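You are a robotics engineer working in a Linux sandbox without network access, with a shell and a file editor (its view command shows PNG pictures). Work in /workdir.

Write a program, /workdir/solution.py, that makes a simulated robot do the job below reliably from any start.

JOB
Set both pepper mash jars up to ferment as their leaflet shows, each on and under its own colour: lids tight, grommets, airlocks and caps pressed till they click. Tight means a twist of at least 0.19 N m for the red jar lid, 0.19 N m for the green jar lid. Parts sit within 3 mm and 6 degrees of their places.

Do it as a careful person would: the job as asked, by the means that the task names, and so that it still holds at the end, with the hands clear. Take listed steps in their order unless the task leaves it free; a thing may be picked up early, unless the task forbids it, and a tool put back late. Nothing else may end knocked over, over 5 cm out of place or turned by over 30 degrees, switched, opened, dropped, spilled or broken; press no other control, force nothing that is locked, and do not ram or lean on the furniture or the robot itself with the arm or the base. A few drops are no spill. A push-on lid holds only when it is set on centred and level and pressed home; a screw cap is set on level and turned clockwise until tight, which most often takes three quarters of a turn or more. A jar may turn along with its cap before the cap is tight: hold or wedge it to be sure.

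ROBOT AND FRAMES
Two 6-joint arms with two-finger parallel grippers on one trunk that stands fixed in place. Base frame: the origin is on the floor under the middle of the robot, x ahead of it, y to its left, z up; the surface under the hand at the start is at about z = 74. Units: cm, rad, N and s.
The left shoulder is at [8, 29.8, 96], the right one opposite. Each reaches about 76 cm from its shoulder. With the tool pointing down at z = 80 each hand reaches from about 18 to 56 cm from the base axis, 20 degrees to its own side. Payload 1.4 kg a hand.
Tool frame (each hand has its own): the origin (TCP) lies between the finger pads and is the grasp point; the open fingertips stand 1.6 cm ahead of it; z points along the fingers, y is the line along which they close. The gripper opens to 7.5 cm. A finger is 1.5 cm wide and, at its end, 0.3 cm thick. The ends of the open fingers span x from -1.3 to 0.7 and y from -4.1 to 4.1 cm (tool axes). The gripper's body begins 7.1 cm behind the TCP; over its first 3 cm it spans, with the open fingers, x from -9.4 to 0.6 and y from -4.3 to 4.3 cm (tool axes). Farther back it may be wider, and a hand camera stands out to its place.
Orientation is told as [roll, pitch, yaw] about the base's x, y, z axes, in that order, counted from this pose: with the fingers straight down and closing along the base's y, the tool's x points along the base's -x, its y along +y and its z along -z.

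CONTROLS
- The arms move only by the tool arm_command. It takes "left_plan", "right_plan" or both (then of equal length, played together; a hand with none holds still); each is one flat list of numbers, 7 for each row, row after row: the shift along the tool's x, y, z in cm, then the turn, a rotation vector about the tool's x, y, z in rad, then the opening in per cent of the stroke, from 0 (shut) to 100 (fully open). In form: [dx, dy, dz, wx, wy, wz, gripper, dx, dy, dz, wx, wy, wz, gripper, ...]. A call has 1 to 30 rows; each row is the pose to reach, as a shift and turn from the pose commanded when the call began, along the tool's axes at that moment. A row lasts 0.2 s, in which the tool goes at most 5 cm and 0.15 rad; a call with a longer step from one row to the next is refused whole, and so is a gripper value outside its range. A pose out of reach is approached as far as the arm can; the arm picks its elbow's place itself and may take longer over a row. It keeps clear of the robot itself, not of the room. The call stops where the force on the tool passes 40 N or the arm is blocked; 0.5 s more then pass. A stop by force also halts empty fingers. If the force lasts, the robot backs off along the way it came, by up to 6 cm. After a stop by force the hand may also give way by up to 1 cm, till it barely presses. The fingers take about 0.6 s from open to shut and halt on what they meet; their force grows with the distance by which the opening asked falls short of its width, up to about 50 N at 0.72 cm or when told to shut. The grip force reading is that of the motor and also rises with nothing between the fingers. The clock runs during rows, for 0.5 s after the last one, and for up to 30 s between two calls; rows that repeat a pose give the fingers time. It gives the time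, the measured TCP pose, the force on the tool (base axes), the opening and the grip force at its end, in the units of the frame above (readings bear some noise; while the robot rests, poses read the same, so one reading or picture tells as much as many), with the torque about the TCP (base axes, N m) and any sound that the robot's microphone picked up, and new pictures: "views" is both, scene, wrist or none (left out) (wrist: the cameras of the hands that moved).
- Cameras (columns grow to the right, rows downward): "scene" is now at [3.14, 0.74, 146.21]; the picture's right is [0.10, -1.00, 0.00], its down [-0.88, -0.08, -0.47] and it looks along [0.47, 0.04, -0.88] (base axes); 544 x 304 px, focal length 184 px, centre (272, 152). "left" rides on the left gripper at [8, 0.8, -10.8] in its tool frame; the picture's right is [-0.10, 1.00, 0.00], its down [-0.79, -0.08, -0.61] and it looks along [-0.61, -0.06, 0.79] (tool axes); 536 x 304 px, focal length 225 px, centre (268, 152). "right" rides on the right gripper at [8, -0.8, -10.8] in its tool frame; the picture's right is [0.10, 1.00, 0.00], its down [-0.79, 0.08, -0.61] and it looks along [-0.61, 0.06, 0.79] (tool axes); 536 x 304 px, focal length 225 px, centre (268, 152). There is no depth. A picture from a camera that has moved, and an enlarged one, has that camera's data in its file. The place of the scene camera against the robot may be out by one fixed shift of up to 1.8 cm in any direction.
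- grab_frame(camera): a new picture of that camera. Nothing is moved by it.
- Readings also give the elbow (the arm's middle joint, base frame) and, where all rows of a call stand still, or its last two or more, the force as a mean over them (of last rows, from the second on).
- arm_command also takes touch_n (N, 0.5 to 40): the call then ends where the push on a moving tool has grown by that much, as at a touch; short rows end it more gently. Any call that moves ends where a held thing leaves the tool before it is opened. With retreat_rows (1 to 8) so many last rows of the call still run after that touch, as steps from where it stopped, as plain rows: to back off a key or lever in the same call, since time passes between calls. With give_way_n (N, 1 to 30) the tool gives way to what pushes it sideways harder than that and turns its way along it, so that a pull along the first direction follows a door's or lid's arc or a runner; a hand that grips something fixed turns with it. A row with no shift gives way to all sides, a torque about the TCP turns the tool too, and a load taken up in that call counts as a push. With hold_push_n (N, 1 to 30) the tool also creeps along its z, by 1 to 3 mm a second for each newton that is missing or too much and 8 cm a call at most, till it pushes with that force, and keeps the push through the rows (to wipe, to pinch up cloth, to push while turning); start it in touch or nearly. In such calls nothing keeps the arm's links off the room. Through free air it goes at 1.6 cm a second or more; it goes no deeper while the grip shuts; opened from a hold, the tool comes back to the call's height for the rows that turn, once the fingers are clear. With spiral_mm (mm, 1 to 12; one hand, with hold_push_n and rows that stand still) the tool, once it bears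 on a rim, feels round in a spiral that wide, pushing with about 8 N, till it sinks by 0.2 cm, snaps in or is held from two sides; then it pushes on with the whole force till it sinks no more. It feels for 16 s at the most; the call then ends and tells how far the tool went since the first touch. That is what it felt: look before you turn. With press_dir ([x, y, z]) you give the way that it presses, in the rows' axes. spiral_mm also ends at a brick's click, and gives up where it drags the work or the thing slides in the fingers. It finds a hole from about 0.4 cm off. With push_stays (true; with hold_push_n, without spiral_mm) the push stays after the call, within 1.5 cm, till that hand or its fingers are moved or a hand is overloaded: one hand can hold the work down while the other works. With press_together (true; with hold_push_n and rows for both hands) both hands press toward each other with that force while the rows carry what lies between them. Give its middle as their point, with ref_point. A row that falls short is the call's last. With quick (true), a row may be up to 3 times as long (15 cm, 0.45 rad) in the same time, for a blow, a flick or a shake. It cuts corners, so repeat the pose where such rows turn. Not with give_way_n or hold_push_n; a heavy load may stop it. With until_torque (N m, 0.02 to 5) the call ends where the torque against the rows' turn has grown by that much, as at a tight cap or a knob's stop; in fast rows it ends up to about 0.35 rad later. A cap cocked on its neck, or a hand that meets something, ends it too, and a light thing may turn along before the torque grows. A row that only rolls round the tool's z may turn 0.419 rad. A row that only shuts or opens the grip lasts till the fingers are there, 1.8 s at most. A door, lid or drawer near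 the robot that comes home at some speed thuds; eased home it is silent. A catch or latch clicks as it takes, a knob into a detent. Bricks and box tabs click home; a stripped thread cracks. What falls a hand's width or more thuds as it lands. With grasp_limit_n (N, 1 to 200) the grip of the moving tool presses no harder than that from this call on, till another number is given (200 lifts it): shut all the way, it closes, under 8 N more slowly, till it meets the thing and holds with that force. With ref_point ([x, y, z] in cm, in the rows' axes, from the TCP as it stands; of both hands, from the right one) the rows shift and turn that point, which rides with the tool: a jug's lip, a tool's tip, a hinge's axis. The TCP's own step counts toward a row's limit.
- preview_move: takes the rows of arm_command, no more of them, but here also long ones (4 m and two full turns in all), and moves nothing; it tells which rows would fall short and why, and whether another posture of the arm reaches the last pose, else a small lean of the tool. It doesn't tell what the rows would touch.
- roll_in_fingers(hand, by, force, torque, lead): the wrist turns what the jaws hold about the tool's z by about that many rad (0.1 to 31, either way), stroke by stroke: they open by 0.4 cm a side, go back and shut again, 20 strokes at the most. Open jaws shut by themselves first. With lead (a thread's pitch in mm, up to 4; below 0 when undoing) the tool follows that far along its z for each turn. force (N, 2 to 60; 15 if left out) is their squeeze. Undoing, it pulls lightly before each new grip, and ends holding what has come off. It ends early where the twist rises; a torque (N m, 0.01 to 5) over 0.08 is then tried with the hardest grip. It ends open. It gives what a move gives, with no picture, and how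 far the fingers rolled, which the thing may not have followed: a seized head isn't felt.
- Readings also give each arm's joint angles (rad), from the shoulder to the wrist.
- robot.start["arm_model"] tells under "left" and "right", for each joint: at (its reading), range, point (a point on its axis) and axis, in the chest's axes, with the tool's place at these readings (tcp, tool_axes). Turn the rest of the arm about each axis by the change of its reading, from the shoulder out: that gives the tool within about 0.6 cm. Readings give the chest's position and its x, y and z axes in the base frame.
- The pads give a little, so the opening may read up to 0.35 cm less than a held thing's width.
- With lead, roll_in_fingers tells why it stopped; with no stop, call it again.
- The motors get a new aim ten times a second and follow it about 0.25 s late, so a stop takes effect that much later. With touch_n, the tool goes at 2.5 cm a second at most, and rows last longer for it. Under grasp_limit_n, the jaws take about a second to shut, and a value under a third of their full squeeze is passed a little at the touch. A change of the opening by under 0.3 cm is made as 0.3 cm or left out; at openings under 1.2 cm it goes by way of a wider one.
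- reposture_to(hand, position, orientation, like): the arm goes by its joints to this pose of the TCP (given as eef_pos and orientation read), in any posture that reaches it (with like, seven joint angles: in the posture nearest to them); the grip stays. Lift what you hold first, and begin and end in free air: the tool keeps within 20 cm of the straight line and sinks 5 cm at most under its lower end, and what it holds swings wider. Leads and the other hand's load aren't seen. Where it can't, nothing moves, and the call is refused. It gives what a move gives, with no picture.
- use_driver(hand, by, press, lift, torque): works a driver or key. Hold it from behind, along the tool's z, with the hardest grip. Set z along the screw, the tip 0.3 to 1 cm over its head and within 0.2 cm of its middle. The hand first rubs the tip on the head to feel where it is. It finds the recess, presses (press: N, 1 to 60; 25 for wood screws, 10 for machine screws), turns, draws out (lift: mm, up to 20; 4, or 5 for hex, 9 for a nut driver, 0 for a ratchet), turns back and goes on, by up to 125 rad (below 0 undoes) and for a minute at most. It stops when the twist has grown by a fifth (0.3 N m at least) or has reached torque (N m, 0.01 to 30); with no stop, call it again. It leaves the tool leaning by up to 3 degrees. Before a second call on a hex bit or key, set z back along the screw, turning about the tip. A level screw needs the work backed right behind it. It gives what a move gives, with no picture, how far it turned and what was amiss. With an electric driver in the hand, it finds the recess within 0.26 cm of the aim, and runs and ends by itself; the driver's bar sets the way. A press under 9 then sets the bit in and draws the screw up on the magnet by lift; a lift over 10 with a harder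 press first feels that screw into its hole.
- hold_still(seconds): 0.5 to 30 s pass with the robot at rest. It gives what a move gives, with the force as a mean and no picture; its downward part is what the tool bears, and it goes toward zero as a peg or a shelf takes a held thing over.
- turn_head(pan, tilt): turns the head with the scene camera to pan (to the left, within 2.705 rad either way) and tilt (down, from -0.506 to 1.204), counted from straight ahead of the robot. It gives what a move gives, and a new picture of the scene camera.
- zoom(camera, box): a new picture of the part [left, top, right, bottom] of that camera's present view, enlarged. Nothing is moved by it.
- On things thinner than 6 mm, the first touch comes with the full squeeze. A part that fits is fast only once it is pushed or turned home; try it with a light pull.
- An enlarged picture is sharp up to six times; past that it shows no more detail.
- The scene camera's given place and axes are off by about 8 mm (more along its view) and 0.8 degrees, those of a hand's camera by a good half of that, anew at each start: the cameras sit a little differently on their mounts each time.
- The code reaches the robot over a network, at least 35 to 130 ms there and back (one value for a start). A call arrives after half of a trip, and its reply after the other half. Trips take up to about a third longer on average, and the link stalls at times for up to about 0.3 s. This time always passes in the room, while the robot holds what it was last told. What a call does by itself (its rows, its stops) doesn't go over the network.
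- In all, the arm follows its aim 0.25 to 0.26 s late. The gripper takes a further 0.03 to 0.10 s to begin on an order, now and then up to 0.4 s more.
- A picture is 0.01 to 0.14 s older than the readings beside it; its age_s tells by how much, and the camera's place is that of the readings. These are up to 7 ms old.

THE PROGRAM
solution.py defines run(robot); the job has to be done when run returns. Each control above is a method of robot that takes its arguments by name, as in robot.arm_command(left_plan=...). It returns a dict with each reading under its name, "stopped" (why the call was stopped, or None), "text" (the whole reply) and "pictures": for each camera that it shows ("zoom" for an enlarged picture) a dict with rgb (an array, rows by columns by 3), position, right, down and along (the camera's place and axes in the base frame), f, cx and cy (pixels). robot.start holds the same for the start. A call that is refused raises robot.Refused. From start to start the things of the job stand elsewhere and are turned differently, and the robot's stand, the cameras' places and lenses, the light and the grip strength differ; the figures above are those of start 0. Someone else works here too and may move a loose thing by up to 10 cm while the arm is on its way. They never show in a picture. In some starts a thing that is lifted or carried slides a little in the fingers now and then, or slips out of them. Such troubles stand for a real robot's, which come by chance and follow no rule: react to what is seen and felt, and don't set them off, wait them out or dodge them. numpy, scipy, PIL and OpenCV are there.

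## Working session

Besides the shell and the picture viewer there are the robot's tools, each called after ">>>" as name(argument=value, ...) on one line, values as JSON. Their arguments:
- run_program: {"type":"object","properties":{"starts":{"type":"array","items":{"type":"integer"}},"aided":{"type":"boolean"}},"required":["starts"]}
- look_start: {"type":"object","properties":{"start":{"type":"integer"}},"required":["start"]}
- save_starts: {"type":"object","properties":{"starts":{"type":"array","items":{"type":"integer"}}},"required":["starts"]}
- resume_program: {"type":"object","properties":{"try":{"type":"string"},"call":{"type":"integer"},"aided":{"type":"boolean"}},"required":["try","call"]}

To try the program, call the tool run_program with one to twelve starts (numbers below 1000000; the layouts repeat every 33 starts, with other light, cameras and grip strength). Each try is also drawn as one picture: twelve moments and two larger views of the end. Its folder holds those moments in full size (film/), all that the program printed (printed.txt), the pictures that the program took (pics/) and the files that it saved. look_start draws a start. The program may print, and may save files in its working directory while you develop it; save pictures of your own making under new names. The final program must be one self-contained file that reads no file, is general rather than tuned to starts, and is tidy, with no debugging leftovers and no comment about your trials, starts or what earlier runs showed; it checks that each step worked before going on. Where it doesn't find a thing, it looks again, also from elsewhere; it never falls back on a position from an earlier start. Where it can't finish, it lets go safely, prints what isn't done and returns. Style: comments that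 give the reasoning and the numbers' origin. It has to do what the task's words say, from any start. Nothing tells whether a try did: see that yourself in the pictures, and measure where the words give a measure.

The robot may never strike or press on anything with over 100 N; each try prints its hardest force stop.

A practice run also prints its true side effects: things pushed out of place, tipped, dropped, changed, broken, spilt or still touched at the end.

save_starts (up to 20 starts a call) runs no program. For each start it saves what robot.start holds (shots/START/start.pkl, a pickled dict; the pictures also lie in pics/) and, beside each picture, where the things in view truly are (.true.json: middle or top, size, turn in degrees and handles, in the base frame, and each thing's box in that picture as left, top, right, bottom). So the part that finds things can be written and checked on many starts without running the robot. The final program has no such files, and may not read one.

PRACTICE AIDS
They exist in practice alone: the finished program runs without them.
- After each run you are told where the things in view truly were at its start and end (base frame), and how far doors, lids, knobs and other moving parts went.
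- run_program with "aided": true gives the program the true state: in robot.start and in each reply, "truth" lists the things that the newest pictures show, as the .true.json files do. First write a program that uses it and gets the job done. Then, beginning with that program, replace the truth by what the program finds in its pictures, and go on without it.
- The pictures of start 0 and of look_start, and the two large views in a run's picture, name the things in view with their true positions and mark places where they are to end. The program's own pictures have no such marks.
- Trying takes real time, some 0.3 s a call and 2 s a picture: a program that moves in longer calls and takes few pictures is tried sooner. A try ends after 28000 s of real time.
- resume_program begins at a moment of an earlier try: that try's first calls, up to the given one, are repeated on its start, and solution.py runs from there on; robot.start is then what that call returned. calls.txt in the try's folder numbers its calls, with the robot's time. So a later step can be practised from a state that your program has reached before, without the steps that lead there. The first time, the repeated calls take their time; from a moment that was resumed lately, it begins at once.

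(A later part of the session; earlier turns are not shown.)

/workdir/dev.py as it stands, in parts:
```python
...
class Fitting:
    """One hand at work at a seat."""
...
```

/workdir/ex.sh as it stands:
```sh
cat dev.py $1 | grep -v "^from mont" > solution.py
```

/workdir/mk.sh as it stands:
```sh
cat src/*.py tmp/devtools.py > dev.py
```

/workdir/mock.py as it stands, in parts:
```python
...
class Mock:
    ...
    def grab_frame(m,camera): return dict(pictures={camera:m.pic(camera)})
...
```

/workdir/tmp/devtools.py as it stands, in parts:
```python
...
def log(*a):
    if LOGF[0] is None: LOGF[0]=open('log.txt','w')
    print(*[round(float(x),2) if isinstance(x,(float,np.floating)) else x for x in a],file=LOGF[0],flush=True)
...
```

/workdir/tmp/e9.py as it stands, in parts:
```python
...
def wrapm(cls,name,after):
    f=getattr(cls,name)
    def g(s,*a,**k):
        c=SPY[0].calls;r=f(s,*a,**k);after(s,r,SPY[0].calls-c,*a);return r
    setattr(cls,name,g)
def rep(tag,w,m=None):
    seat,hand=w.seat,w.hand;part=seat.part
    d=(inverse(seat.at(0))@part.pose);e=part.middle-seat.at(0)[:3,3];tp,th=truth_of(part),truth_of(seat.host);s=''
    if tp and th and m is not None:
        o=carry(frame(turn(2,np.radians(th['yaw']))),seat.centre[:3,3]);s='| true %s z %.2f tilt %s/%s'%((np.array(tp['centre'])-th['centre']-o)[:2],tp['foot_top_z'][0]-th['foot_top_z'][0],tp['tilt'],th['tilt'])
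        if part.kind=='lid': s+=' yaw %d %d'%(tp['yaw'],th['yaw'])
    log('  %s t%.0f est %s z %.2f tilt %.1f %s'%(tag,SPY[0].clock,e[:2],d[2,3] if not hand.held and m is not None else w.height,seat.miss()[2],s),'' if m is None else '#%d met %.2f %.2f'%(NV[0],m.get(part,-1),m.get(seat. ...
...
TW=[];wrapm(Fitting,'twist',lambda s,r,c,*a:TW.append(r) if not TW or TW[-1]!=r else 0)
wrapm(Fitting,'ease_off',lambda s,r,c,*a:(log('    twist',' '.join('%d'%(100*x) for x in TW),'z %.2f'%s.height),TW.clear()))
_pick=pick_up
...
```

```bash
cd /workdir && cat src/g_hand.py src/h_bench.py
```

```text
# ---------------------------------------------------------------------------
# A hand: where it truly is, and how to move it in spite of its soft joints
# ---------------------------------------------------------------------------

# From the readings while stepping in free air and while pressing on the table: a joint is a
# spring (N m/rad) with friction (N m), which grows by a share of the torque that it bears.
STIFFNESS = np.array([80.0, 80.0, 80.0, 10.0, 10.0, 10.0])
FRICTION = np.array([0.28, 0.26, 0.28, 0.06, 0.055, 0.055])
FRICTION_SHARE = np.array([0.085, 0.085, 0.085, 0.04, 0.085, 0.085])
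PULSE_GAIN = np.array([0.4, 0.7, 0.3, 0.1, 0.4, 0.4])  # how much more than a small step its pulse must be
# From pictures of known things: the true angles differ from the read ones by fixed offsets,
# by a slack that changes with the posture, by backlash at the base and by give at the wrist.
OFFSET, SLACK = np.radians([1.0, 1.7, 1.7, 1.7, 1.7, 2.0]), np.radians([0.1, 0.08, 0.1, 0.14, 0.14, 0.14])
BACKLASH, WRIST_GIVE = 0.003, 0.005
FULL_GAP = 7.5
# Rough weights: the link (see links()), how many joints carry it, its middle, and newtons.
WEIGHTS = [(0, 2, (0, 0, 13), 14.0), (1, 3, (0, 0, 12), 10.0), (2, 4, (0, 0, 4), 7.0), (4, 6, (-4.4, 0, -10.5), 11.0)]

# Slices through a finger: height along the tool, its two edges, and its thickness.
FINGER = np.array([(1.55, -0.3, 0.65, 0.3), (0.8, -1.1, 0.72, 0.42), (0.0, -1.9, 0.8, 0.5), (-1.0, -2.6, 0.9, 0.65),
                   (-2.0, -3.3, 1.0, 1.05), (-3.2, -4.1, 1.15, 1.5), (-4.6, -6.0, 1.3, 2.05), (-6.0, -8.5, 1.4, 2.5)])


def finger_points(gap, grow=0.0):
    """Points on both fingers in the tool's frame: finger, slice, point, coordinate."""
    return np.array([[[(x, s * (gap / 2 + y), z + grow) for x in (far - grow, (far + near) / 2, near + grow)
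                       for y in (-grow, thick + grow)] for z, far, near, thick in FINGER] for s in (-1, 1)])


def own_weight(q, side):
    """The torques (N m) with which the joints hold the arm up."""
    frames, screws, total = links(q, side), jacobian(q, side), 0.0
    for link, joints, middle, weight in WEIGHTS:
        lever = np.cross((frames[link] @ np.r_[middle, 1.0])[..., :3], UP)
        total = total + weight * (np.arange(6) < joints) * (screws[..., 2, :] + (lever[..., None] * screws[..., 3:, :]).sum(-2)) / 100
    return total


class Overload(Exception):
    """The hand met something that it should not have met."""


class Hand:
    def __init__(self, robot, belief, name):
        self.robot, self.belief, self.name, self.side = robot, belief, name, SIDE[name]
        self.error = np.zeros(12)  # offsets, then slack
        self.flank = 0.0  # the way the base joint last turned, -1 to 1
        self.held, self.grasp, self.load, self.opening = None, None, 0.0, FULL_GAP
        self.sounds = ""
        self.take(robot.start)
        self.aim = self.read
        belief.enrol(self, np.r_[OFFSET, SLACK])
        self.picture = robot.start["pictures"][name]
        mount = inverse(self.read) @ camera_pose(self.picture)
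        self.camera = Node(belief, self, self.pose @ mount, spread(0.45, 0.45, 0.4, 0.4))
        self.fingers = [Thing(self, kind, None, self.pose @ shift(y=side * FULL_GAP / 2), np.zeros(6))
                        for kind, side in (("left finger", 1), ("right finger", -1))]

    def take(self, reply):
        """The joint angles are read more finely than the tool's orientation, and its position more finely still."""
        self.gap = reply[self.name + "_finger_gap"]
        self.force, self.moment = np.array(reply[self.name + "_contact_force"]), np.array(reply[self.name + "_moment"])
        q = np.delete(reply[self.name + "_joint angles"], 2)
        place = forward(q, self.side)[:3, 3]
        self.read_angles = q + 0.8 * np.linalg.pinv((about(place) @ jacobian(q, self.side))[:3], 0.1) @ (reply[self.name + "_eef_pos"] - place)
        self.read = forward(self.read_angles, self.side)
        self.nudge(np.zeros(12))

    def misreading(self, q, flank):
        """True less read joint angles."""
        sag = own_weight(q, self.side) * [0, 0, 0, -WRIST_GIVE, 0, 0]
        return self.error[:6] + self.error[6:] + sag - np.multiply.outer(flank, [BACKLASH, 0, 0, 0, 0, 0])

    def dead_band(self, q, effort=0.0):
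        """How far each joint trails its aim."""
        return (FRICTION + FRICTION_SHARE * np.abs(own_weight(q, self.side) + effort)) / STIFFNESS

    def burden(self, q):
        return torques(q, self.side, carry(self.held.local, self.held.pivot), self.load * UP) if self.load else 0.0

    def nudge(self, step):
        self.error += step
        self.angles = self.read_angles + self.misreading(self.read_angles, self.flank)
        self.pose = forward(self.angles, self.side)
        self.screws = jacobian(self.angles, self.side)

    def slopes(self):
        slopes = np.zeros((6, len(self.belief.covariance)))
        slopes[:, self.block] = np.c_[self.screws, self.screws]
        return slopes

    def reach(self, poses):
        """True joint angles for true poses, and how far the joints keep from their limits (rad).

        A nearly straight elbow has little reach left, so there 9 cm of reach count as one rad.
        Folded past 2.8 rad, the arm meets itself.
        """
        q, margin = solve(poses, self.side)
        read = q - self.error[:6]
        room = np.minimum(read - JOINT_LOW, JOINT_HIGH - [0, 0, 0.25, 0, 0, 0] - read).min(-1)
        bend = np.minimum(q, read)[..., 2] - ELBOW_STRAIGHT
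        reserve = (UPPER_ARM + FOREARM) * (1 - np.cos(bend / 2)) * np.sign(bend) / 9
        return q, np.where(q[..., 2] > ELBOW_STRAIGHT, np.minimum(room, reserve), margin - 0.2)

    def send(self, aims, **options):
        """Plays aims for the read joint angles, in as many rows as their steps need."""
        aims = np.clip(np.r_[[solve(self.aim, self.side)[0]], aims], JOINT_LOW + [0.01, 0.01, 0.08, 0.01, 0.01, 0.01], JOINT_HIGH - 0.01)
        poses = forward(aims, self.side)
        steps = inverse(poses[:-1]) @ poses[1:]
        counts = np.maximum(np.linalg.norm(steps[:, :3, 3], axis=1) / 4.6, np.linalg.norm(rotvec(steps[:, :3, :3]), axis=1) / 0.135)
        poses = forward(np.concatenate([np.linspace(a, b, int(count) + 2)[1:]
                                        for a, b, count in zip(aims, aims[1:], counts)]), self.side)
        for part in np.array_split(poses, -(-len(poses) // 30)):
            rows = inverse(self.aim) @ part
            rows = np.c_[rows[:, :3, 3], rotvec(rows[:, :3, :3]), np.full(len(part), 100 * self.opening / FULL_GAP)]
            reply = self.robot.arm_command(**{self.name + "_plan": rows.ravel().tolist()}, **options)
            self.take(reply)
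            self.sounds += str(reply.get("heard") or "")
            self.aim = part[-1]
            if reply["stopped"]:
                self.stay()
                raise Overload(reply["stopped"])

    def stay(self):
        """A stop leaves the robot with an aim that it doesn't tell, so it is given a known one."""
        self.aim = self.read
        try:
            self.take(self.robot.reposture_to(
                hand=self.name, position=self.aim[:3, 3].tolist(), like=np.insert(self.read_angles, 2, 0).tolist(),
                orientation=Rotation.from_matrix(self.aim[:3, :3] @ TOOL_DOWN).as_euler("xyz").tolist()))
        except self.robot.Refused:
            pass  # the unknown aim is less than a centimetre from here

    def move(self, aims, steps):
        """Plays the aims, and books what the steps of the joints do to their backlash and slack."""
        start = self.read_angles[0]
        try:
            self.send(aims)
        finally:
            for step in steps[:, 0] + (self.read_angles[0] - start - steps[:, 0].sum()) / len(steps):
                self.flank = np.clip(self.flank + step / BACKLASH, -1, 1)
            keep = 0.95 * np.exp(-np.abs(steps).sum(0).max() / 0.3)
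            self.error[6:] *= keep
            self.belief.loosen(self, np.r_[np.full(6, 1e-4), SLACK * np.sqrt(1 - keep ** 2)], np.repeat([1.0, keep], 6))
            self.nudge(np.zeros(12))

    def follow(self, path, push=0.0, twist=0.0, at=(0.0, 0.0, 0.0)):
        """Goes through true joint angles, one set a row, leading each joint by its dead band.

        push (N, downwards, at a point of the tool) and twist (N m, clockwise) are what the hand
        is to exert meanwhile. Just aiming lower would also push sideways, by half as much.
        """
        steps = np.diff(np.r_[[self.angles], path], axis=0)
        ways, flanks = [np.zeros(6)], [self.flank]
        for step in steps:
            ways.append(np.clip(ways[-1] + step / 0.002, -1, 1))
            flanks.append(np.clip(flanks[-1] + step[0] / 0.001, -1, 1))
        effort = torques(path, self.side, at, -np.multiply.outer(push, UP), -np.multiply.outer(twist, UP))
        effort += self.burden(path)
        leads = self.dead_band(path, effort) * ways[1:]
        self.move(path - self.misreading(path, np.array(flanks[1:])) + leads + effort / STIFFNESS, steps)

    def jog(self, step):
        """Moves some joints a little and rests all of them in the middle of their dead bands.

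        A short pulse lands within 3 mrad; a slow ramp sticks and slips, and scatters twice as far.
        """
        burden = self.burden(self.angles)
        rest = self.read_angles + step + burden / STIFFNESS
        pulse = np.sign(step) * (self.dead_band(self.angles, burden) + 0.002) + np.clip(PULSE_GAIN * step, -0.01, 0.01)
        self.move(np.array([rest + pulse, rest]), step[None])

    def glide(self, *poses, speed=8.0):
        """Goes straight through the poses at so many cm/s, easing off at the end."""
        path, start = [], self.pose
        for pose in poses:
            step = offset_from(pose, start, np.zeros(3))
            rows = int(np.ceil(max(np.linalg.norm(step[:3]), 15 * np.linalg.norm(step[3:])) / (0.2 * speed) + 0.01))
            share = np.arange(1, rows + 1) / rows
            if pose is poses[-1]:
                share = np.sin(np.arange(1, rows + 2) / (rows + 1) * np.pi / 2)
            path.append(between(start, pose, share))
            start = pose
        self.follow(solve(np.concatenate(path), self.side)[0])

    def shoulder_step(self, angles, point, height):
        """The step of the shoulder alone that takes a point of the tool to the height."""
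        step = np.zeros(6)
        for _ in range(2):
            place = carry(forward(angles + step, self.side), point)
            step[1] += (height - place[2]) / (about(place) @ jacobian(angles + step, self.side))[2, 1]
        return step

    def take_aim(self, goal, point, over, within=0.05):
        """Hovers so that sink() will land a point of the tool where the goal has it.

        A move of all joints scatters by a millimetre, since the big ones stick and slip. So
        the wrist makes the last corrections, and then only the shoulder moves.
        Tells whether the hand had to move.
        """
        height = carry(goal, point)[2]
        scale = np.r_[within, within, 0.01, np.radians([1.2, 1.2, 0.8])]
        for attempt in range(10):
            landing = self.angles + self.shoulder_step(self.angles, point, height)
            miss = offset_from(goal, forward(landing, self.side), point) / scale
            if max(np.hypot(*miss[:2]) / (1 + attempt / 10), *np.abs(miss[3:]) / (1 + attempt / 3)) < 1:
                break
            slopes = about(carry(goal, point)) @ jacobian(landing, self.side) / scale[:, None]
            step = np.linalg.lstsq(slopes, miss, rcond=None)[0]
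            step[np.abs(step) < [0.012, 0, 0.014, 0, 0, 0]] = 0
            free = [1, 3, 4, 5]
            step[free] += np.linalg.lstsq(slopes[:, free], miss - slopes @ step, rcond=None)[0]
            step[np.abs(step) < [0, 9, 0, 0.0013, 0.0013, 0.005]] = 0
            if abs(carry(forward(self.angles + step, self.side), point)[2] - height - over) > 0.5 * over:
                step += self.shoulder_step(self.angles + step, point, height + over)
            self.jog(step)
        return attempt > 0

    def sink(self, point, height, within=0.08):
        """Takes a point of the tool up or down to the height by the shoulder alone.

        Tells whether it got there; on what is in the way it presses with about 2 N.
        """
        for _ in range(6):
            before = carry(self.pose, point)[2]
            if abs(height - before) < within:
                return True
            way = np.clip(height - before, -0.9, 0.9)
            self.jog(self.shoulder_step(self.angles, point, before + way))
            if abs(way) > 0.3 and (carry(self.pose, point)[2] - before) / way < 0.25:
                break
        return False

    def grip(self, opening, force=None):
        self.opening = float(np.clip(opening, 0, FULL_GAP))
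        self.send(solve(self.aim, self.side)[0][None], **({"grasp_limit_n": force} if force else {}))

    def view(self, picture):
        """A view through this hand's camera, with the fingers and the gripper's body masked."""
        fingers = finger_points(self.gap, 0.08 + 2 * self.camera.doubt(self))
        covers = [finger[part].reshape(-1, 3) for finger in fingers for part in (slice(0, 4), slice(3, 8))]
        covers.append(np.stack(np.meshgrid((-10, 1.6), (-6.5, 6.5), (-6.2, -7.5)), -1).reshape(-1, 3))
        return View(picture, self.camera, [carry(self.pose, corners) for corners in covers])


# ---------------------------------------------------------------------------
# The bench: what stands where, how to look at it, and how to get about without touching it
# ---------------------------------------------------------------------------

# Balls that stand for an arm, by pictures of it: link (see links()), centre and radius.
BALLS = ([(0, (0, 0, z), 4.8) for z in (11, 17, 22)] + [(1, (0, 0, 0), 5.8)]
         + [(1, (-1, 0, z), 4.8) for z in (6, 11, 16, 21)] + [(2, (0, 0, 0), 4.6)]
         + [(2, (x, 0, WRIST_LINK), 3.8) for x in (0, -4, -7.5)]
         + [(4, (-HAND_CRANK, 0, z), 3.3) for z in (-11, -14)]
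         + [(4, (x, y, -8.2), 1.9) for x in (-7.9, -4.4, -0.9) for y in (-3, 0, 3)]
         + [(4, (x, 0, -12.3), 1.2) for x in (1, 3.5, 6)] + [(4, (8.7, 0, -11.7), 2.4)])
RADII = np.array([radius for _, _, radius in BALLS])
FAR = 4.0  # distances are of no interest beyond this
# What the robot keeps its hands away from, as preview_move tells, seen from an arm's yaw axis:
# the plate that the arms stand on, and the arm's own foot.
BODY = Shape(drums=[(8.0, 60, 106)], boxes=[np.array([(-40, -72, 60), (12, 12, 86)])])

PARTS = ([("leaflet", None), ("stand", None), ("rack", None), ("rack", None)]
         + [(kind, colour) for kind in ("lid", "cap", "jar", "grommet", "airlock") for colour in ("red", "green")]
         + [("weight", None), ("weight", None), ("bell", None), ("bell", None)])  # the surest finds first


def balls(q, side):
    frames = links(q, side)
    return np.stack([(frames[link] @ np.r_[centre, 1.0])[..., :3] for link, centre, _ in BALLS], -2)


def parked(hand):
    """High and to the side, where an arm hides nothing from the scene camera."""
    return tool_pose((24, 32 * hand.side - 1, 113), 0.0, np.radians(38))


class Trouble(Exception):
    """A step went wrong in a way that calls for a new look at the table."""


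class Bench:
    def __init__(self, robot):
        self.robot, self.belief = robot, Belief()
        self.hands = [Hand(robot, self.belief, name) for name in SIDE]
        # The scene camera's error along the table is booked on the table and all that is on it.
        self.table = Node(self.belief, None, np.eye(4), spread(0.9, 0, 0, 0.7))
        self.parts = [Thing(self.table, kind, colour, np.eye(4), np.zeros(6)) for kind, colour in PARTS]
        self.known = []
        self.random = np.random.default_rng(0)
        for hand in self.hands:
            fit([hand.view(robot.start["pictures"][hand.name])], hand.fingers, [])
            hand.glide(parked(hand), speed=15)
        picture = robot.turn_head(pan=0.13, tilt=0.98)["pictures"]["scene"]
        self.camera = Node(self.belief, self.table, camera_pose(picture), spread(0.01, 0.8, 0.7, 0.01))
        self.overview = View(picture, self.camera)
        self.extent = table_extent(self.overview)
        self.furnish()
        self.survey()

    def furnish(self):
        """A wall runs along the table's left and far edges, and a fridge stands at its right."""
        (near, right), (far, left) = self.extent
        SHAPES["top"] = Shape(boxes=[np.array([(near, right, 0), (far, left, TABLE_Z)])])
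        SHAPES["walls"] = Shape(boxes=np.array([[(-99, left + 0.5, 0), (199, 199, 199)], [(far, -199, 0), (199, 199, 199)],
                                                [(near - 6, -199, 0), (199, right - 2.5, 87)]]))
        SHAPES["plate"] = Shape(boxes=[np.array([(-30, -42, 80), (16, 42, 89)])])  # hides near things from the hands
        self.top, self.walls, self.plate = (Thing(self.table, kind, None, self.table.pose, np.zeros(6))
                                            for kind in ("top", "walls", "plate"))

    def loose(self, part):
        return part.parent is self.table

    def stack(self, thing):
        """The thing, all that it stands on and, but for the stand, all that is fitted to these."""
        under = [thing] if self.loose(thing) else self.stack(thing.parent)
        return under + [part for part in self.known if part.parent is thing and (thing.kind != "stand")] + [thing]

    def make_way(self, worker=None):
        for hand in self.hands:
            if hand is not worker:
                self.travel(hand, parked(hand))

    def survey(self):
        """Checks all things in an enlarged scene picture and looks for those that are missing."""
        self.make_way()
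        low, high = self.extent
        pixels = self.overview.project(lattice(np.r_[low, TABLE_Z], np.r_[high, TABLE_Z + 9]))
        size = np.array([self.overview.width, self.overview.height])
        tile = size // 4
        counts = np.minimum(np.ceil(np.ptp(pixels, axis=0) / tile).astype(int), 4)
        corner = np.clip((pixels.min(0) + pixels.max(0) - counts * tile) // 2, 0, size - counts * tile).astype(int)
        view = View(stitch([self.robot.zoom(camera="scene", box=np.r_[at, at + tile].tolist())["pictures"]["zoom"]
                            for at in corner + tile * np.array(list(np.ndindex(*counts)))]), self.camera)
        first = not self.known
        for part in filter(self.loose, self.known):
            self.belief.loosen(part, spread(0.3, 0, 0, 3))
        for part, share in fit([view], self.known, self.known).items():
            if share < 0.3 and self.loose(part):
                self.known.remove(part)
        self.find(view)
        if first:
            self.extent = table_extent(view)
            self.furnish()

    def find(self, view):
        tint, found = tints(view, *self.extent), []
        for part in self.parts:
            if part not in self.known:
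                score, pose = locate(view, tint, self.extent, part, self.known, resting_poses(part.kind))
                if score > FOUND:
                    part.put(self.table, pose, spread(0.5, 0.1, 1.0, 3) if part.kind == "leaflet" else spread(0.5, 0.02, 0.2, 5))
                    self.known.append(part)
                    found.append(part)
        fit([view], found, self.known)

    def take_bearings(self, hand):
        """The first picture of a hand's camera may be 3 cm off, so it should show many things."""
        hand.opening = FULL_GAP
        self.travel(hand, tool_pose((30, 5 + 17 * hand.side, 96), -0.3 * hand.side, 0.15))
        picture = self.robot.grab_frame(camera=hand.name)["pictures"][hand.name]
        fit([hand.view(picture)], self.known + hand.fingers, self.known + [self.plate])

    def look(self, hand, *focus, wide=False):
        """Fits an enlarged picture round the things, and with wide the whole picture too."""
        told = hand.picture
        sketch = View(told, hand.camera)
        pixels = sketch.project(np.concatenate([carry(thing.pose, thing.shape.skin()) for thing in focus]))
        size = np.array([sketch.width, sketch.height])
        border = sketch.scale(focus[0]) * (0.8 + 2 * focus[0].doubt(hand))
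        box = np.rint(size * np.clip(((np.ptp(pixels, axis=0) + 2 * border) / size).max(), 0.2, 0.7))
        corner = np.clip((pixels.min(0) + pixels.max(0) - box) // 2, 0, size - box)
        pictures = [self.robot.zoom(camera=hand.name, box=np.r_[corner, corner + box].astype(int).tolist())["pictures"]["zoom"]]
        if wide:
            pictures.append(self.robot.grab_frame(camera=hand.name)["pictures"][hand.name])
        fingers = hand.fingers if hand.gap > 7.4 else []
        return fit([hand.view(picture) for picture in pictures], self.known + fingers, self.known + [self.plate])

    def clearance(self, hand, q, gap, spare=()):
        """For each set of joint angles the least distance between the arm and anything else.

        The fingers and what they hold may touch the things to spare.
        """
        tips = finger_points(gap).reshape(-1, 3)
        if hand.held:
            tips = np.r_[tips, carry(hand.held.local, hand.held.shape.skin())]
        arm = balls(q, hand.side)
        points = np.concatenate([arm, carry(forward(q, hand.side), tips)], 1)
        radii = np.r_[RADII, np.zeros(len(tips))]
        other, = (other for other in self.hands if other is not hand)
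        theirs = np.r_[balls(other.angles, other.side), [other.pose[:3, 3] - 2 * other.pose[:3, 2]]]
        apart = cdist(arm.reshape(-1, 3), theirs) - np.r_[RADII, 6.0]
        least = np.minimum((apart.min(1).reshape(len(q), -1) - RADII).min(1) - 1.5, FAR)
        as_read = (balls(q - hand.error[:6], hand.side) * [1, hand.side, 1] - YAW_AXIS * [1, 1, 0])[:, 8:]
        least = np.minimum(least, (BODY.distance(as_read) - RADII[8:]).min(1))
        for thing in self.known + [self.top, self.walls]:
            if thing is not hand.held:
                count = len(RADII) if thing in spare else len(radii)
                rows, columns = np.nonzero(cdist(points[:, :count].reshape(-1, 3), [thing.middle]).reshape(len(q), -1)
                                           < radii[:count] + thing.shape.size + FAR)
                distance = thing.shape.distance(carry(inverse(thing.pose), points[rows, columns])) - radii[columns]
                np.minimum.at(least, rows, distance)
        return least

    def detours(self, hand, start, goal):
        """Ways to the goal as lists of poses: straight, up and over, and then by chance."""
        yield [goal]
        shoulder = YAW_AXIS * [1, hand.side, 1]

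        def moved(pose, height, back):
            towards = unit((shoulder - pose[:3, 3]) * [1, 1, 0])
            return frame(p=back * towards + max(height - pose[2, 3], 0) * UP) @ pose

        for height in range(80, 110, 4):
            for leave, arrive in ((0, 0), (0, 7), (7, 0), (7, 7), (15, 15)):
                yield [moved(start, height, leave), moved(goal, height, arrive), goal]
        lean = np.arccos(np.clip(-start[2, 2], -1, 1))
        for _ in range(300):
            bearing, radius = self.random.uniform(-1.2, 0.4) * hand.side, self.random.uniform(22, 50)
            point = shoulder + (radius * np.cos(bearing), radius * np.sin(bearing), self.random.uniform(-10, 14))
            via = tool_pose(point, bearing + self.random.uniform(-0.4, 0.4), lean if hand.load else self.random.uniform(0.2, 1.0))
            height, back = self.random.uniform(76, 98), self.random.uniform(0, 8)
            yield [moved(start, height, back), via, moved(goal, height, back), goal]

    def travel(self, hand, goal, spare=()):
        """Goes to the goal with room to spare, and the slower the less room there is."""
        start = hand.pose
        if np.linalg.norm(offset_from(goal, start, np.zeros(3)) * [1, 1, 1, 22, 22, 22]) < 1.2:
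            return
        gap = max(hand.gap, hand.opening)
        ends, limits = hand.reach(np.array([start, goal]))
        room_at_ends = self.clearance(hand, ends, gap, spare)
        if limits[1] < 0 or room_at_ends[1] < -0.2:
            raise Trouble(f"no room for the {hand.name} hand")
        for wish in (2.5, 1.2):
            for corners in self.detours(hand, start, goal):
                legs = [np.linalg.norm(offset_from(b, a, np.zeros(3)) * [1, 1, 1, 22, 22, 22]) for a, b in zip([start] + corners, corners)]
                poses = np.concatenate([between(a, b, np.linspace(0, 1, int(leg) + 2)[1:])
                                        for a, b, leg in zip([start] + corners, corners, legs)])
                q, margin = hand.reach(poses)
                if margin.min() < min(0.06, limits.min() - 0.01):
                    continue
                way = np.concatenate([sum(legs[:i]) + np.linspace(0, leg, int(leg) + 2)[1:] for i, leg in enumerate(legs)])
                room = self.clearance(hand, q, gap, spare)
                needed = np.minimum(room_at_ends[0] + 0.12 * way, room_at_ends[1] + 0.12 * (way[-1] - way)) - 0.25
                if (room > np.minimum(needed, wish)).all():
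                    to_corner = np.abs(way[:, None] - np.cumsum([0] + legs)).min(1)
                    speed = np.minimum(np.minimum(5 + 5 * np.maximum(room, 0), 5 + 3 * to_corner), 14 if hand.load else 21)
                    clock = np.cumsum(np.diff(np.r_[0, way]) / speed)
                    ticks = np.linspace(0, clock[-1], int(clock[-1] / 0.2) + 2)[1:]
                    q = np.r_[[hand.angles], q]
                    hand.follow(np.stack([np.interp(ticks, np.r_[0, clock], angle) for angle in q.T], 1))
                    if np.abs(hand.angles - q[-1]).max() > 0.05:
                        hand.stay()
                        raise Trouble(f"the {hand.name} hand has fallen short")
                    return
        raise Trouble(f"no free way for the {hand.name} hand")
```

```bash
cd /workdir && cat src/i_grips.py src/c_shapes.py; cat tmp/pl.py
```

```text
# ---------------------------------------------------------------------------
# Choosing a hand and a grip that suit both the part's place and its goal
# ---------------------------------------------------------------------------

PINCH = np.array([0.15, 0.0, 1.15])  # the point of the tool that goes on a part's axis
SPINS = np.radians(np.arange(0, 360, 6))


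class Grip:
    """A way to hold a part across its axis, at several leans of the fingers against that axis.

    Where the part stands, the fingertips are at the given height over its bottom. Where it
    lies, they pinch that height of its axis and reach past it by depth.
    """

    def __init__(self, width, squeeze, height, leans=np.arange(0, 81, 5), depth=None, rolls=(0,)):
        self.width, self.squeeze, self.height, self.opening = width, squeeze, height, min(width + 1.7, FULL_GAP)
        self.leans, self.rolls, self.lying = np.radians(leans), np.radians(rolls), depth is not None
        self.holds = tool_pose(np.zeros(3), 0.0, self.leans)  # the tool's poses in the part's frame
        self.holds[:, :3, 3] = height * UP - self.holds[:, :3, :3] @ PINCH
        tips = carry(self.holds, finger_points(0).reshape(-1, 3))
        if self.lying:
            side = np.sign(self.leans)
            self.holds[:, 0, 3] += side * (depth - (side[:, None] * tips[..., 0]).max(1))
        else:
            self.holds[:, 2, 3] += height - tips[..., 2].min(1)

    def tools(self, pose, upright=False):
        """The tool's poses on a part at that pose, by lean and by turn about the part's axis."""
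        if upright or not self.lying:
            return spun(pose, SPINS) @ self.holds[:, None]
        level = np.arctan2(-pose[2, 1], -pose[2, 0])  # its x then points down, and the fingers close level
        return spun(pose, level + np.pi * (self.leans < 0)[:, None] + self.rolls) @ self.holds[:, None]


# The fingertips stay clear of the table, of the lid under a grommet and of the shoulders of a
# jar. Rubber and thin parts get a light squeeze; the full one flattens a grommet to half its width.
STANDING = {"jar": Grip(4.84, 50, 7.65), "weight": Grip(1.44, 30, 1.05), "lid": Grip(5.56, 50, 0.35),
            "grommet": Grip(2.38, 3, 0.72), "airlock": Grip(3.38, 45, 4.7), "bell": Grip(2.22, 15, 1.9),
            "cap": Grip(3.94, 20, 0.35)}
# An airlock that lies across the arm's reach or by a wall is drawn nearer by its stem, which
# is so far off the table that the fingers can close aslant.
ACROSS = np.r_[np.arange(45, 156, 5), -np.arange(45, 156, 5)]
LYING = {"airlock": [Grip(3.38, 45, 4.6, ACROSS, 1.25, (0, -10, 10)),
                     Grip(0.9, 30, 0.85, -np.arange(80, 141, 10), 0.65, (0, -12, 12, -24, 24, -36, 36, -46, 46))]}


def grips_for(part):
    """The first one also serves to fit the part."""
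    return [STANDING[part.kind]] if part.pose[2, 2] > 0.7 else LYING[part.kind]


def spun(pose, spins):
    return pose @ frame(turn(2, spins))


def ease(bench, hand, tools, opening, spare, limit=600):
    """How well the arm takes each of the tool poses: 1 is with ease, under 0 not at all."""
    flat = tools.reshape(-1, 4, 4)
    q, margin = hand.reach(flat)
    # Past the limits, the wrist should not be bent far aside and the fingers should close level.
    score = np.minimum((margin - 0.04) / 0.25, 1) - 0.15 * (q[:, 4] - np.pi / 2) ** 2 - 0.02 * q[:, 5] ** 2
    score *= 1 - np.abs(flat[:, 2, 1])
    score[(flat[:, 2] @ np.c_[finger_points(opening).reshape(-1, 3), np.ones(96)].T).min(1) < TABLE_Z + 0.1 - bool(hand.held)] = -1
    chosen = np.flatnonzero(score > 0)
    for some in np.array_split(chosen, len(chosen) // limit + 1) if len(chosen) else ():
        room = bench.clearance(hand, q[some], opening, spare)
        score[some] = np.where(room > 0.15, score[some] * (np.minimum(room / 1.5, 1) * 0.9 + 0.1 * room / FAR), room - 0.15)
    return score.reshape(tools.shape[:-2])


def seat_ease(bench, hand, grip, seat):
    """The ease of each lean and spin at the seat and just above it."""
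    spare = bench.stack(seat.host)
    score = np.minimum(*(ease(bench, hand, grip.tools(seat.at(height), True), grip.opening, spare)
                         for height in (seat.release, seat.mouth + 1.5)))
    if seat.kind == "lid":  # it is turned on at once, clockwise
        score = np.min([np.roll(score, steps, 1) for steps in range(7)], 0)
    if grip.lying:  # flatter than this, the lid hides the grommet from the camera
        score[(grip.leans < 0) | (grip.leans > np.radians(76))] = -1
    # A moderate lean shows the camera most and loads the wrist least.
    best = np.radians(50 if grip.lying else 25)
    return score * (1 - 0.35 * np.minimum((grip.leans - best) ** 2, 2))[:, None]


def free_spots(bench, part):
    """Poses in which the part could be put down on the table."""
    low, high = bench.extent
    points = level_grid(low + 7, high - 6, 5.0).reshape(-1, 3) + UP
    for other in bench.known:
        if other is not part:
            points = points[other.shape.distance(carry(inverse(other.pose), points)) > part.shape.size + 1.0]
    poses = resting_poses(part.kind)[::3 if part.kind == "airlock" else 99]
    return (frame(p=points * [1, 1, 0])[:, None] @ poses).reshape(-1, 4, 4)


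def both(a, b):
    """The ease of two poses that are both needed."""
    return np.where(np.minimum(a, b) > 0, 0.8 * np.minimum(a, b) + 0.2 * np.maximum(a, b), 0)


def plan_move(bench, part, seat, shun=0.0):
    """Gives a hand, a grip, the tool's pose in the part's frame, and where to put the part down
    first, if at all. With shun, chance has that much of a say, so that a new try differs."""
    def for_hands(tools, grip):
        return np.array([ease(bench, hand, tools, grip.opening, spare) for hand in bench.hands])

    spare = [bench.top] + bench.stack(part)
    grips = grips_for(part)
    picks = [for_hands(grip.tools(part.pose), grip) for grip in grips]
    seats = np.array([seat_ease(bench, hand, grips[0], seat) for hand in bench.hands])
    if part.kind == "jar":  # square, so it fits its pocket in four ways only
        onward = np.max([np.roll(seats, quarter * len(SPINS) // 4, 2) for quarter in range(4)], 0)
    else:
        onward = seats.max(2, keepdims=True)
    score, grip, spot = both(picks[0], onward), grips[0], None
    if score.max() < 0.4:
        spots = free_spots(bench, part)
        stops = [np.moveaxis(for_hands(np.array([way.tools(pose)[:, ::9 if way.lying else 3] for pose in spots]), way).max(3), 1, 0)
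                 for way in grips]
        # Where no one stop will do, any stop that gives the next plan much choice is a gain.
        then = both(stops[0], seats.max(2)).max((1, 2))
        gain = then + 0.02 * (stops[0] > 0.3).mean((1, 2))
        best = score.max()
        for way, pick, stop in zip(grips, picks, stops):
            worth = both(both(pick.max(2), stop).max((1, 2)), gain) * np.where(then > 0, 0.6, 0.01)
            if worth.max() > best:
                best, at = worth.max(), np.argmax(worth)
                score, grip, spot = both(pick, stop[at][..., None]), way, spots[at]
    if score.max() <= 0:
        raise Trouble(f"the {part.name} is out of reach")
    score = score * (1 + shun * bench.random.random(score.shape))
    side, lean, spin = np.unravel_index(np.argmax(score), score.shape)
    plan_move.last = (score.max(), np.degrees(grip.leans[lean]), picks[0].max(), seats.max())
    return bench.hands[side], grip, inverse(part.pose) @ grip.tools(part.pose)[lean, spin], spot


# ---------------------------------------------------------------------------
# The shapes of the things. Sizes are in cm, measured in close-up pictures.
# A thing's own frame has its origin under its middle, and z points up as it is fitted.
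# ---------------------------------------------------------------------------

TABLE_Z = 74.0


class Shape:
    """Edges that show in a picture, and the solids behind them.

    Edges are rings (radius, height), the outlines of barrels (radius, from, to, and x and y if
    they are off the axis), and lines (point, point); the true ones may be off by blur.
    Solids are drums (radius, from, to) and boxes (low corner, high corner).
    Where a thing is of glass, only the boxes of its filling hide edges.
    """

    def __init__(self, rings=(), barrels=(), lines=(), drums=(), boxes=(), filling=None, blur=0.03):
        self.rings, self.barrels, self.drums, self.boxes, self.blur = rings, barrels, drums, boxes, blur
        self.opaque = (drums, boxes) if filling is None else ((), filling)
        self.lines = np.array(lines, float).reshape(-1, 2, 3)
        corners = [(s * r, s * r, z) for r, z0, z1 in drums for s, z in ((-1, z0), (1, z1))]
        corners += [corner for box in boxes for corner in box]
        self.low, self.high = np.min(corners, 0), np.max(corners, 0)
        self.middle = (self.low + self.high) / 2
        self.size = np.linalg.norm(self.high - self.low) / 2

    def distance(self, points):
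        """How far points in the shape's frame lie outside it."""
        out, height = np.hypot(points[..., 0], points[..., 1]), points[..., 2]
        beyond = [np.stack([out - r, np.maximum(z0 - height, height - z1)], -1) for r, z0, z1 in self.drums]
        beyond += [np.maximum(low - points, points - high) for low, high in self.boxes]
        return np.min([np.linalg.norm(np.maximum(b, 0), axis=-1) + np.minimum(b.max(-1), 0) for b in beyond], 0)

    def skin(self):
        """Points round the ends of the solids, which stand for a carried thing."""
        around = np.arange(12) * np.pi / 6
        points = [(r * np.cos(a), r * np.sin(a), z) for r, z0, z1 in self.drums for z in (z0, z1) for a in around]
        for low, high in self.boxes:
            points += list(lattice(low, high))
        return np.array(points)


def lattice(low, high):
    """27 points that fill a box."""
    return np.stack(np.meshgrid(*np.linspace(low, high, 3).T), -1).reshape(-1, 3)


def oblong(x, y, half_x, half_y, z, trim):
    """The four edges of a level rectangle, each shortened by trim at both ends."""
    a, b = half_x - trim, half_y - trim
    return ([((x - a, y + s * half_y, z), (x + a, y + s * half_y, z)) for s in (-1, 1)]
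            + [((x + s * half_x, y - b, z), (x + s * half_x, y + b, z)) for s in (-1, 1)])


def block(x, y, half_x, half_y, z0, z1):
    return np.array([(x - half_x, y - half_y, z0), (x + half_x, y + half_y, z1)])


def finger_shape(side):
    """The outline of one finger as its hand's camera sees it; the pad lies in y = 0."""
    lines = np.array(FINGER_LINES) * [1, side, 1]
    return Shape(lines=lines, boxes=[block(0, side * 0.5, 2.0, 0.5, -3.5, 1.5)], filling=[])


FINGER_LINES = [((-0.67, 0, 1.2), (-1.82, 0, -0.1)), ((-2.15, 0, -0.7), (-3.85, 0, -3.4)),
                ((0.7, 0.23, 1.3), (0.9, 0.46, -0.9)), ((1.0, 0.47, -1.5), (1.25, 1.39, -4.4))]
POCKET_X, POCKET_Y, POCKET_FLOOR = 5.79, 0.57, 1.0
LABEL_Y = -4.26

SHAPES = {
    "stand": Shape(
        lines=oblong(0, 0, 11.5, 5.56, POCKET_FLOOR, 0.3) + oblong(0, 0, 11.42, 5.48, 0, 0.3)
        + [edge for x in (-POCKET_X, POCKET_X) for edge in oblong(x, POCKET_Y, 3.68, 3.68, 3.13, 0.2)
           + oblong(x, POCKET_Y, 2.88, 2.88, 3.13, 0.2) + oblong(x, LABEL_Y, 3.45, 0.87, POCKET_FLOOR, 0.1)],
        boxes=[block(0, 0, 11.43, 5.49, 0, POCKET_FLOOR)]
        + [block(x, POCKET_Y, 3.68, 3.68, 0, 3.13) for x in (-POCKET_X, POCKET_X)]),
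    "rack": Shape(
        lines=oblong(0, 0, 2.8, 2.8, 0.44, 0.2) + oblong(0, 0, 1.36, 1.36, 2.32, 0.1)
        + oblong(0, 0, 0.54, 0.54, 2.32, 0.05),
        boxes=[block(0, 0, 2.8, 2.8, 0, 0.44), block(0, 0, 1.36, 1.36, 0, 2.32)]),
    "jar": Shape(
        rings=[(2.42, 9.1), (2.12, 9.1)],
        barrels=[(2.39, 7.6, 9.1)] + [(0.72, 0.8, 5.6, x, y) for x in (-1.82, 1.82) for y in (-1.82, 1.82)],
        lines=oblong(0, 0, 2.54, 2.54, 5.72, 0.7) + oblong(0, 0, 2.54, 2.54, 0.43, 0.7),
        drums=[(2.42, 7.0, 9.15)], boxes=[block(0, 0, 2.8, 2.8, 0, 7.2)], blur=0.12,
        filling=[block(0, 0, x, y, 0.43, 5.72) for x, y in ((2.53, 1.85), (2.32, 2.32), (1.85, 2.53))]),
    "weight": Shape(
        rings=[(1.91, 0), (1.91, 0.75), (0.72, 2.12)], barrels=[(1.91, 0, 0.75), (0.72, 0.9, 2.1)],
        drums=[(1.91, 0, 0.77), (0.72, 0, 2.14)]),
    "lid": Shape(
        rings=[(2.8, 1.73), (0.72, 1.73), (2.78, 0)], barrels=[(2.78, 0, 1.73)], drums=[(2.78, 0, 1.73)]),
    "grommet": Shape(
        rings=[(1.19, 1.5), (0.54, 1.5), (1.19, 0.52), (0.71, 0)], barrels=[(1.19, 0.52, 1.5), (0.71, 0, 0.5)],
        drums=[(1.19, 0.52, 1.5), (0.71, 0, 0.6)]),
    "airlock": Shape(
        rings=[(1.69, 2.48), (1.69, 6.7), (0.45, 0.05), (0.83, 1.67)], barrels=[(1.68, 2.5, 6.6), (0.46, 0.1, 1.6)],
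        drums=[(1.69, 2.48, 6.7), (0.45, 0, 2.0), (0.83, 1.67, 2.5), (1.3, 2.05, 2.5)], blur=0.06),
    "bell": Shape(
        rings=[(0.96, 2.94), (1.11, 2.78), (1.11, 0)], barrels=[(1.11, 0, 2.78)],
        drums=[(1.11, 0, 2.78), (0.96, 0, 2.94)]),
    "cap": Shape(
        rings=[(1.85, 1.54), (1.97, 0)], barrels=[(1.97, 0, 1.43)], drums=[(1.97, 0, 1.43), (1.85, 0, 1.54)]),
    "leaflet": Shape(
        lines=[((0, y, 0.5), (0, y, 30.0)) for y in (-21.0, 21.0)] + [((0, -20.5, 0), (0, 20.5, 0))],
        boxes=[block(0.3, 0, 0.3, 21.0, 0, 30.6)], blur=0.15),
    "left finger": finger_shape(1),
    "right finger": finger_shape(-1),
}
"""Offline planning over the shown layouts, from the truth: pl.py [kind] [starts]"""
from dev import *
from lay import things
import sys
start=pickle.load(open('shots/0/start.pkl','rb'));maps=pickle.load(open('tmp/maps.pkl','rb'))
only=[a for a in sys.argv[1:] if not a.isdigit()];S=[int(a) for a in sys.argv[1:] if a.isdigit()] or range(20)
def layout(s):
    if s in maps: return maps[s]
    T=true_list(things(s));r=[P[:2,3] for k,c,P in T if k=='rack']
    r=np.array([64,33.5]) if not r else r[0]+(0,57*(r[0][1]<0))
    return T,(r+(-28.5,-64.3),r+(35,9.3))
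if __name__=='__main__':
  for s in S:
    T,ext=layout(s);b=fake_bench(start,T,ext);o=[];t0=time.time();got={}
    for kind,hk,*hs in STEPS:
        for col in ('red','green'):
            ps=[p for p in b.known if p.kind==kind and p.colour in (col,None) and b.loose(p)]
            host=[p for p in b.known if p.kind=='stand'][0] if hk=='stand' else got[hk,col]
            seat=Seat(col,host,kind,*hs);home=seat.home
            if not ps: p=Thing(b.table,kind,col,np.eye(4),np.zeros(6));b.known.append(p)
            else:
                p=min(ps,key=lambda p:np.linalg.norm(p.middle-seat.at(0)[:3,3]));tag=''
                for _ in range(3 if kind in only or not only else 0):
                    try: h,grip,g,spot=plan_move(b,p,seat)
                    except Trouble: tag+='XXX(%.0f,%.0f)'%tuple(p.middle[:2]);break
                    tag+='%s%s%d/%d'%(h.name[0].upper(),'s'*(grip.width<1),plan_move.last[1],100*plan_move.last[0])
                    if grip.lying: tag+='r%d'%np.degrees(np.arcsin(abs((p.pose@g)[2,1])))
                    if spot is None: break
                    p.pose=spot;tag+='>'
                if tag: o.append(kind[:2]+' '+tag)
            p.put(host,seat.at(home),np.zeros(6));got[kind,col]=p
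    print(s,'%.0fs'%(time.time()-t0),', '.join(o),flush=True)
```

```bash
cd /workdir && python3 - <<'E'
s=open('tmp/e9.py').read()
i=s.index("wrapm(Fitting,'ease_off'");j=s.index("\n",i)
s=s[:i]+'''_rel=Fitting.release
def rel(s):
    if TW: log('    twist',' '.join('%d'%(100*x) for x in TW),'z %.2f'%s.height);TW.clear()
    if s.seat.kind=='weight':
        s.bench.robot.grab_frame(camera=s.hand.name);rep('before release',s,{})
    _rel(s)
Fitting.release=rel'''+s[j:]
open('tmp/e9.py','w').write(s)
E
sh mk.sh; sh ex.sh tmp/e9.py; timeout 550 ./py mock.py 4 >/dev/null 2>&1; grep -v heard /tmp/mock/log.txt | cut -c1-150 | tail -30; cat tmp/devtools.py | head -90
```

```text
  at seat right lean 75 gap 3.28 stroke 0 r 58
  look t609 est [-0.02  0.02] z 3.10 tilt 0.0  #113 met 0.80 0.80
  look t610 est [-0.02  0.02] z 2.08 tilt 0.0  #114 met 0.80 0.80
  look t611 est [0.11 0.09] z 2.37 tilt 0.7  #115 met 0.80 0.80
  sunk(aim 0, 6) False t617 est [-0.13 -0.04] z 0.14 tilt 1.6  
    push 8 z -0.32
    push 8 z -0.44
  look t625 est [0.   0.03] z -0.44 tilt 0.1  #116 met 0.80 0.80
== green bell t625 call 653
  pick bell [42.36  8.83 75.47] right [ 0.98 40.    1.    0.98] w 2.22 #116
    picked gap 2.12 hold err [ 0.13  0.15  0.37  0.33 -0.25  0.02] t640
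  at seat right lean 40 gap 2.12 stroke 0 r 58
  look t644 est [-0.   -0.02] z 8.30 tilt 0.0  #120 met 0.80 0.80
  look t645 est [-0.   -0.02] z 7.30 tilt 0.0  #121 met 0.80 0.80
  sunk(aim 0, 1) True t646 est [-0.09 -0.07] z 5.76 tilt 1.6  
  look t650 est [-0.   -0.02] z 3.10 tilt 0.0  #122 met 0.80 0.80
== green cap t650 call 678
  pick green cap [30.95  6.14 74.77] right [ 0.98 40.    1.    0.98] w 3.94 #122
    picked gap 3.84 hold err [ 0.08  0.19  0.29  0.36 -0.28 -0.01] t664
  at seat right lean 40 gap 3.84 stroke 0 r 58
  look t668 est [-0.01 -0.02] z 8.13 tilt 0.2  #126 met 0.80 0.80
  look t670 est [-0.01 -0.01] z 7.29 tilt 0.0  #127 met 0.80 0.80
  sunk(aim 0, 6) False t676 est [-0.07 -0.05] z 6.31 tilt 1.0  
  at seat right lean 40 gap 5.24 stroke 0 r 58
  look t680 est [-0.01 -0.01] z 5.89 tilt 0.0  #128 met 0.80 0.80
  sunk(aim 2, 6) False t688 est [-0.01 -0.01] z 6.26 tilt 0.0  
    push 8 z 5.69
  look t693 est [-0.01 -0.01] z 5.89 tilt 0.0  #129 met 0.80 0.80
survey #131 t696 missing []
END t696
import pickle,time,os
from PIL import Image,ImageDraw
np.set_printoptions(precision=2,suppress=True,linewidth=200)
KIND={'jar stand':'stand','airlock rack':'rack','jar lid':'lid','grommet':'grommet','airlock cap':'cap','airlock bell':'bell','glass weight':'weight','mash jar':'jar','airlock':'airlock','airlock leaflet':'leaflet'}
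def true_list(ts):
    out=[]
    for t in ts:
        n=t['name'];col=None
        for c in ('red','green','white'):
            if n.startswith(c+' '): n=n[len(c)+1:];col=c if c!='white' else None
        k=KIND[n];R=turn(2,np.radians(t['yaw']))
        if k=='leaflet':
            R=turn(2,np.radians(wrap(t['yaw']+90,180)));P=frame(R@turn(1,np.radians(30)),np.r_[t['centre'][:2],74]-R[:,0]*9.65)
        elif t['tilt']>45:
            R=R@turn(1,-np.pi/2);P=frame(R,np.array(t['centre'])-R@SHAPES[k].middle)
        else: P=frame(R,[t['centre'][0],t['centre'][1],t['foot_top_z'][0]])
        out.append((k,col,P))
    return out
def draw(view,things,scale=2,gam=0.6,others=None):
    im=Image.fromarray((255*(view.rgb/255.)**gam).astype(np.uint8)).resize((int(view.width*scale),int(view.height*scale)),Image.BICUBIC);d=ImageDraw.Draw(im)
    for t in things:
        l,_=visible_edges(view,t,things if others is None else others,6/view.scale(t))
        for u in (view.project(carry(t.pose,l))+0.5)*scale: d.ellipse([u[0]-1,u[1]-1,u[0]+.5,u[1]+.5],fill='yellow')
    for c in cv2.findContours(view.covered,cv2.RETR_LIST,cv2.CHAIN_APPROX_SIMPLE)[0]:
        if len(c)>2: d.polygon([tuple(u) for u in (c[:,0]+.5)*scale],outline='cyan')
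    return im
def TP(p,yaw=0,tilt=0): return tool_pose(p,np.radians(yaw),np.radians(tilt))
class Fake:
    def __init__(s,start): s.start=start
def fake_bench(start,T,extent=None):
    b=Bench.__new__(Bench);b.robot=Fake(start);b.belief=Belief();b.hands=[Hand(b.robot,b.belief,n) for n in SIDE];b.table=Node(b.belief,None,np.eye(4),np.zeros(6));b.random=np.random.default_rng(0)
    b.parts=b.known=[Thing(b.table,k,c,P,spread(.1,.02,.1,1)) for k,c,P in T];b.extent=extent;b.furnish()
    for h in b.hands: h.read_angles=solve(parked(h),h.side)[0];h.aim=h.read=parked(h);h.nudge(np.zeros(12))
    return b
LOGF=[None]
def log(*a):
    if LOGF[0] is None: LOGF[0]=open('log.txt','w')
    print(*[round(float(x),2) if isinstance(x,(float,np.floating)) else x for x in a],file=LOGF[0],flush=True)
class Spy:
    """Wraps the robot: keeps the newest truth, logs unusual lines."""
    def __init__(s,robot):
        s.r=robot;s.start=robot.start;s.last=robot.start;s.clock=0;s.calls=0;s.now=[];SPY[0]=s
        import sys,types
        m=sys.modules['dev']=types.ModuleType('dev');m.__dict__.update(globals())
        for v in globals().values():
            if isinstance(v,type) and v.__module__==Spy.__init__.__globals__['__name__']: v.__module__='dev'
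    def __reduce_ex__(s,p): return (Fake,(None,))
    def __getattr__(s,n):
        f=getattr(s.r,n)
        def g(**k):
            r=f(**k);s.calls+=1
            if 'clock' in r: s.last=r;s.clock=r['clock']
            if isinstance(r.get('truth'),list): s.now=r['truth']
            if r.get('heard'): log('   [%.0f] heard'%s.clock,r['heard'])
            if r.get('stopped'): log('   [%.0f] STOP'%s.clock,r['stopped'])
            return r
        return g
SPY=[None]
def truth_of(thing,now=None):
    c=[]
    for t in now or getattr(SPY[0],'now',[]):
        n=t['name'];col=None
        for x in ('red','green','white'):
            if n.startswith(x+' '): n=n[len(x)+1:];col=x if x!='white' else None
        if KIND[n]==thing.kind and col==thing.colour: c.append(t)
    return min(c,key=lambda t:np.linalg.norm(t['centre']-thing.middle)) if c else None
_fit=fit;NV=[0]
def fit(views,things,scenery):
    if not SPY[0]: return _fit(views,things,scenery)
    import gzip
    NV[0]+=1;os.makedirs('ov',exist_ok=True);sm=[v.__dict__.pop('smooth') for v in views]
    with gzip.open('ov/%03d.pkl'%NV[0],'wb',1) as f: pickle.dump((views,things,scenery,getattr(SPY[0],'now',[])),f)
    for v,x in zip(views,sm): v.smooth=x
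    m=_fit(views,things,scenery)
    draw(views[0],things,1 if views[0].width>600 else 1.5,others=scenery).save('ov/%03d.jpg'%NV[0],quality=85)
    return m
def load_fit(run,n):
    import gzip
    views,things,scenery,now=pickle.load(gzip.open(f'runs/{run}/ov/{n:03d}.pkl'))
    for v in views: v.smooth=cv2.GaussianBlur(v.rgb.astype(np.float32),(0,0),.8)
    return views,things,scenery,now
_send=Hand.send
def send(s,aims,**o):
    a0,r0=solve(s.aim,s.side)[0],s.read_angles
    try: return _send(s,aims,**o)
    finally:
        if SPY[0]:
            r=SPY[0].last
            with open('moves.pkl','ab') as f: pickle.dump(dict(t=SPY[0].clock,n=NV[0],side=s.side,a0=a0,r0=r0,aims=np.array(aims),read=s.read_angles,F=r[s.name+'_contact_force'],M=r[s.name+'_moment'],held=s.held and s.held.kind,gap=s.gap,who=[f.name for f in __import__('traceback').extract_stack()[-4:-1]]),f)
Hand.send=send
```

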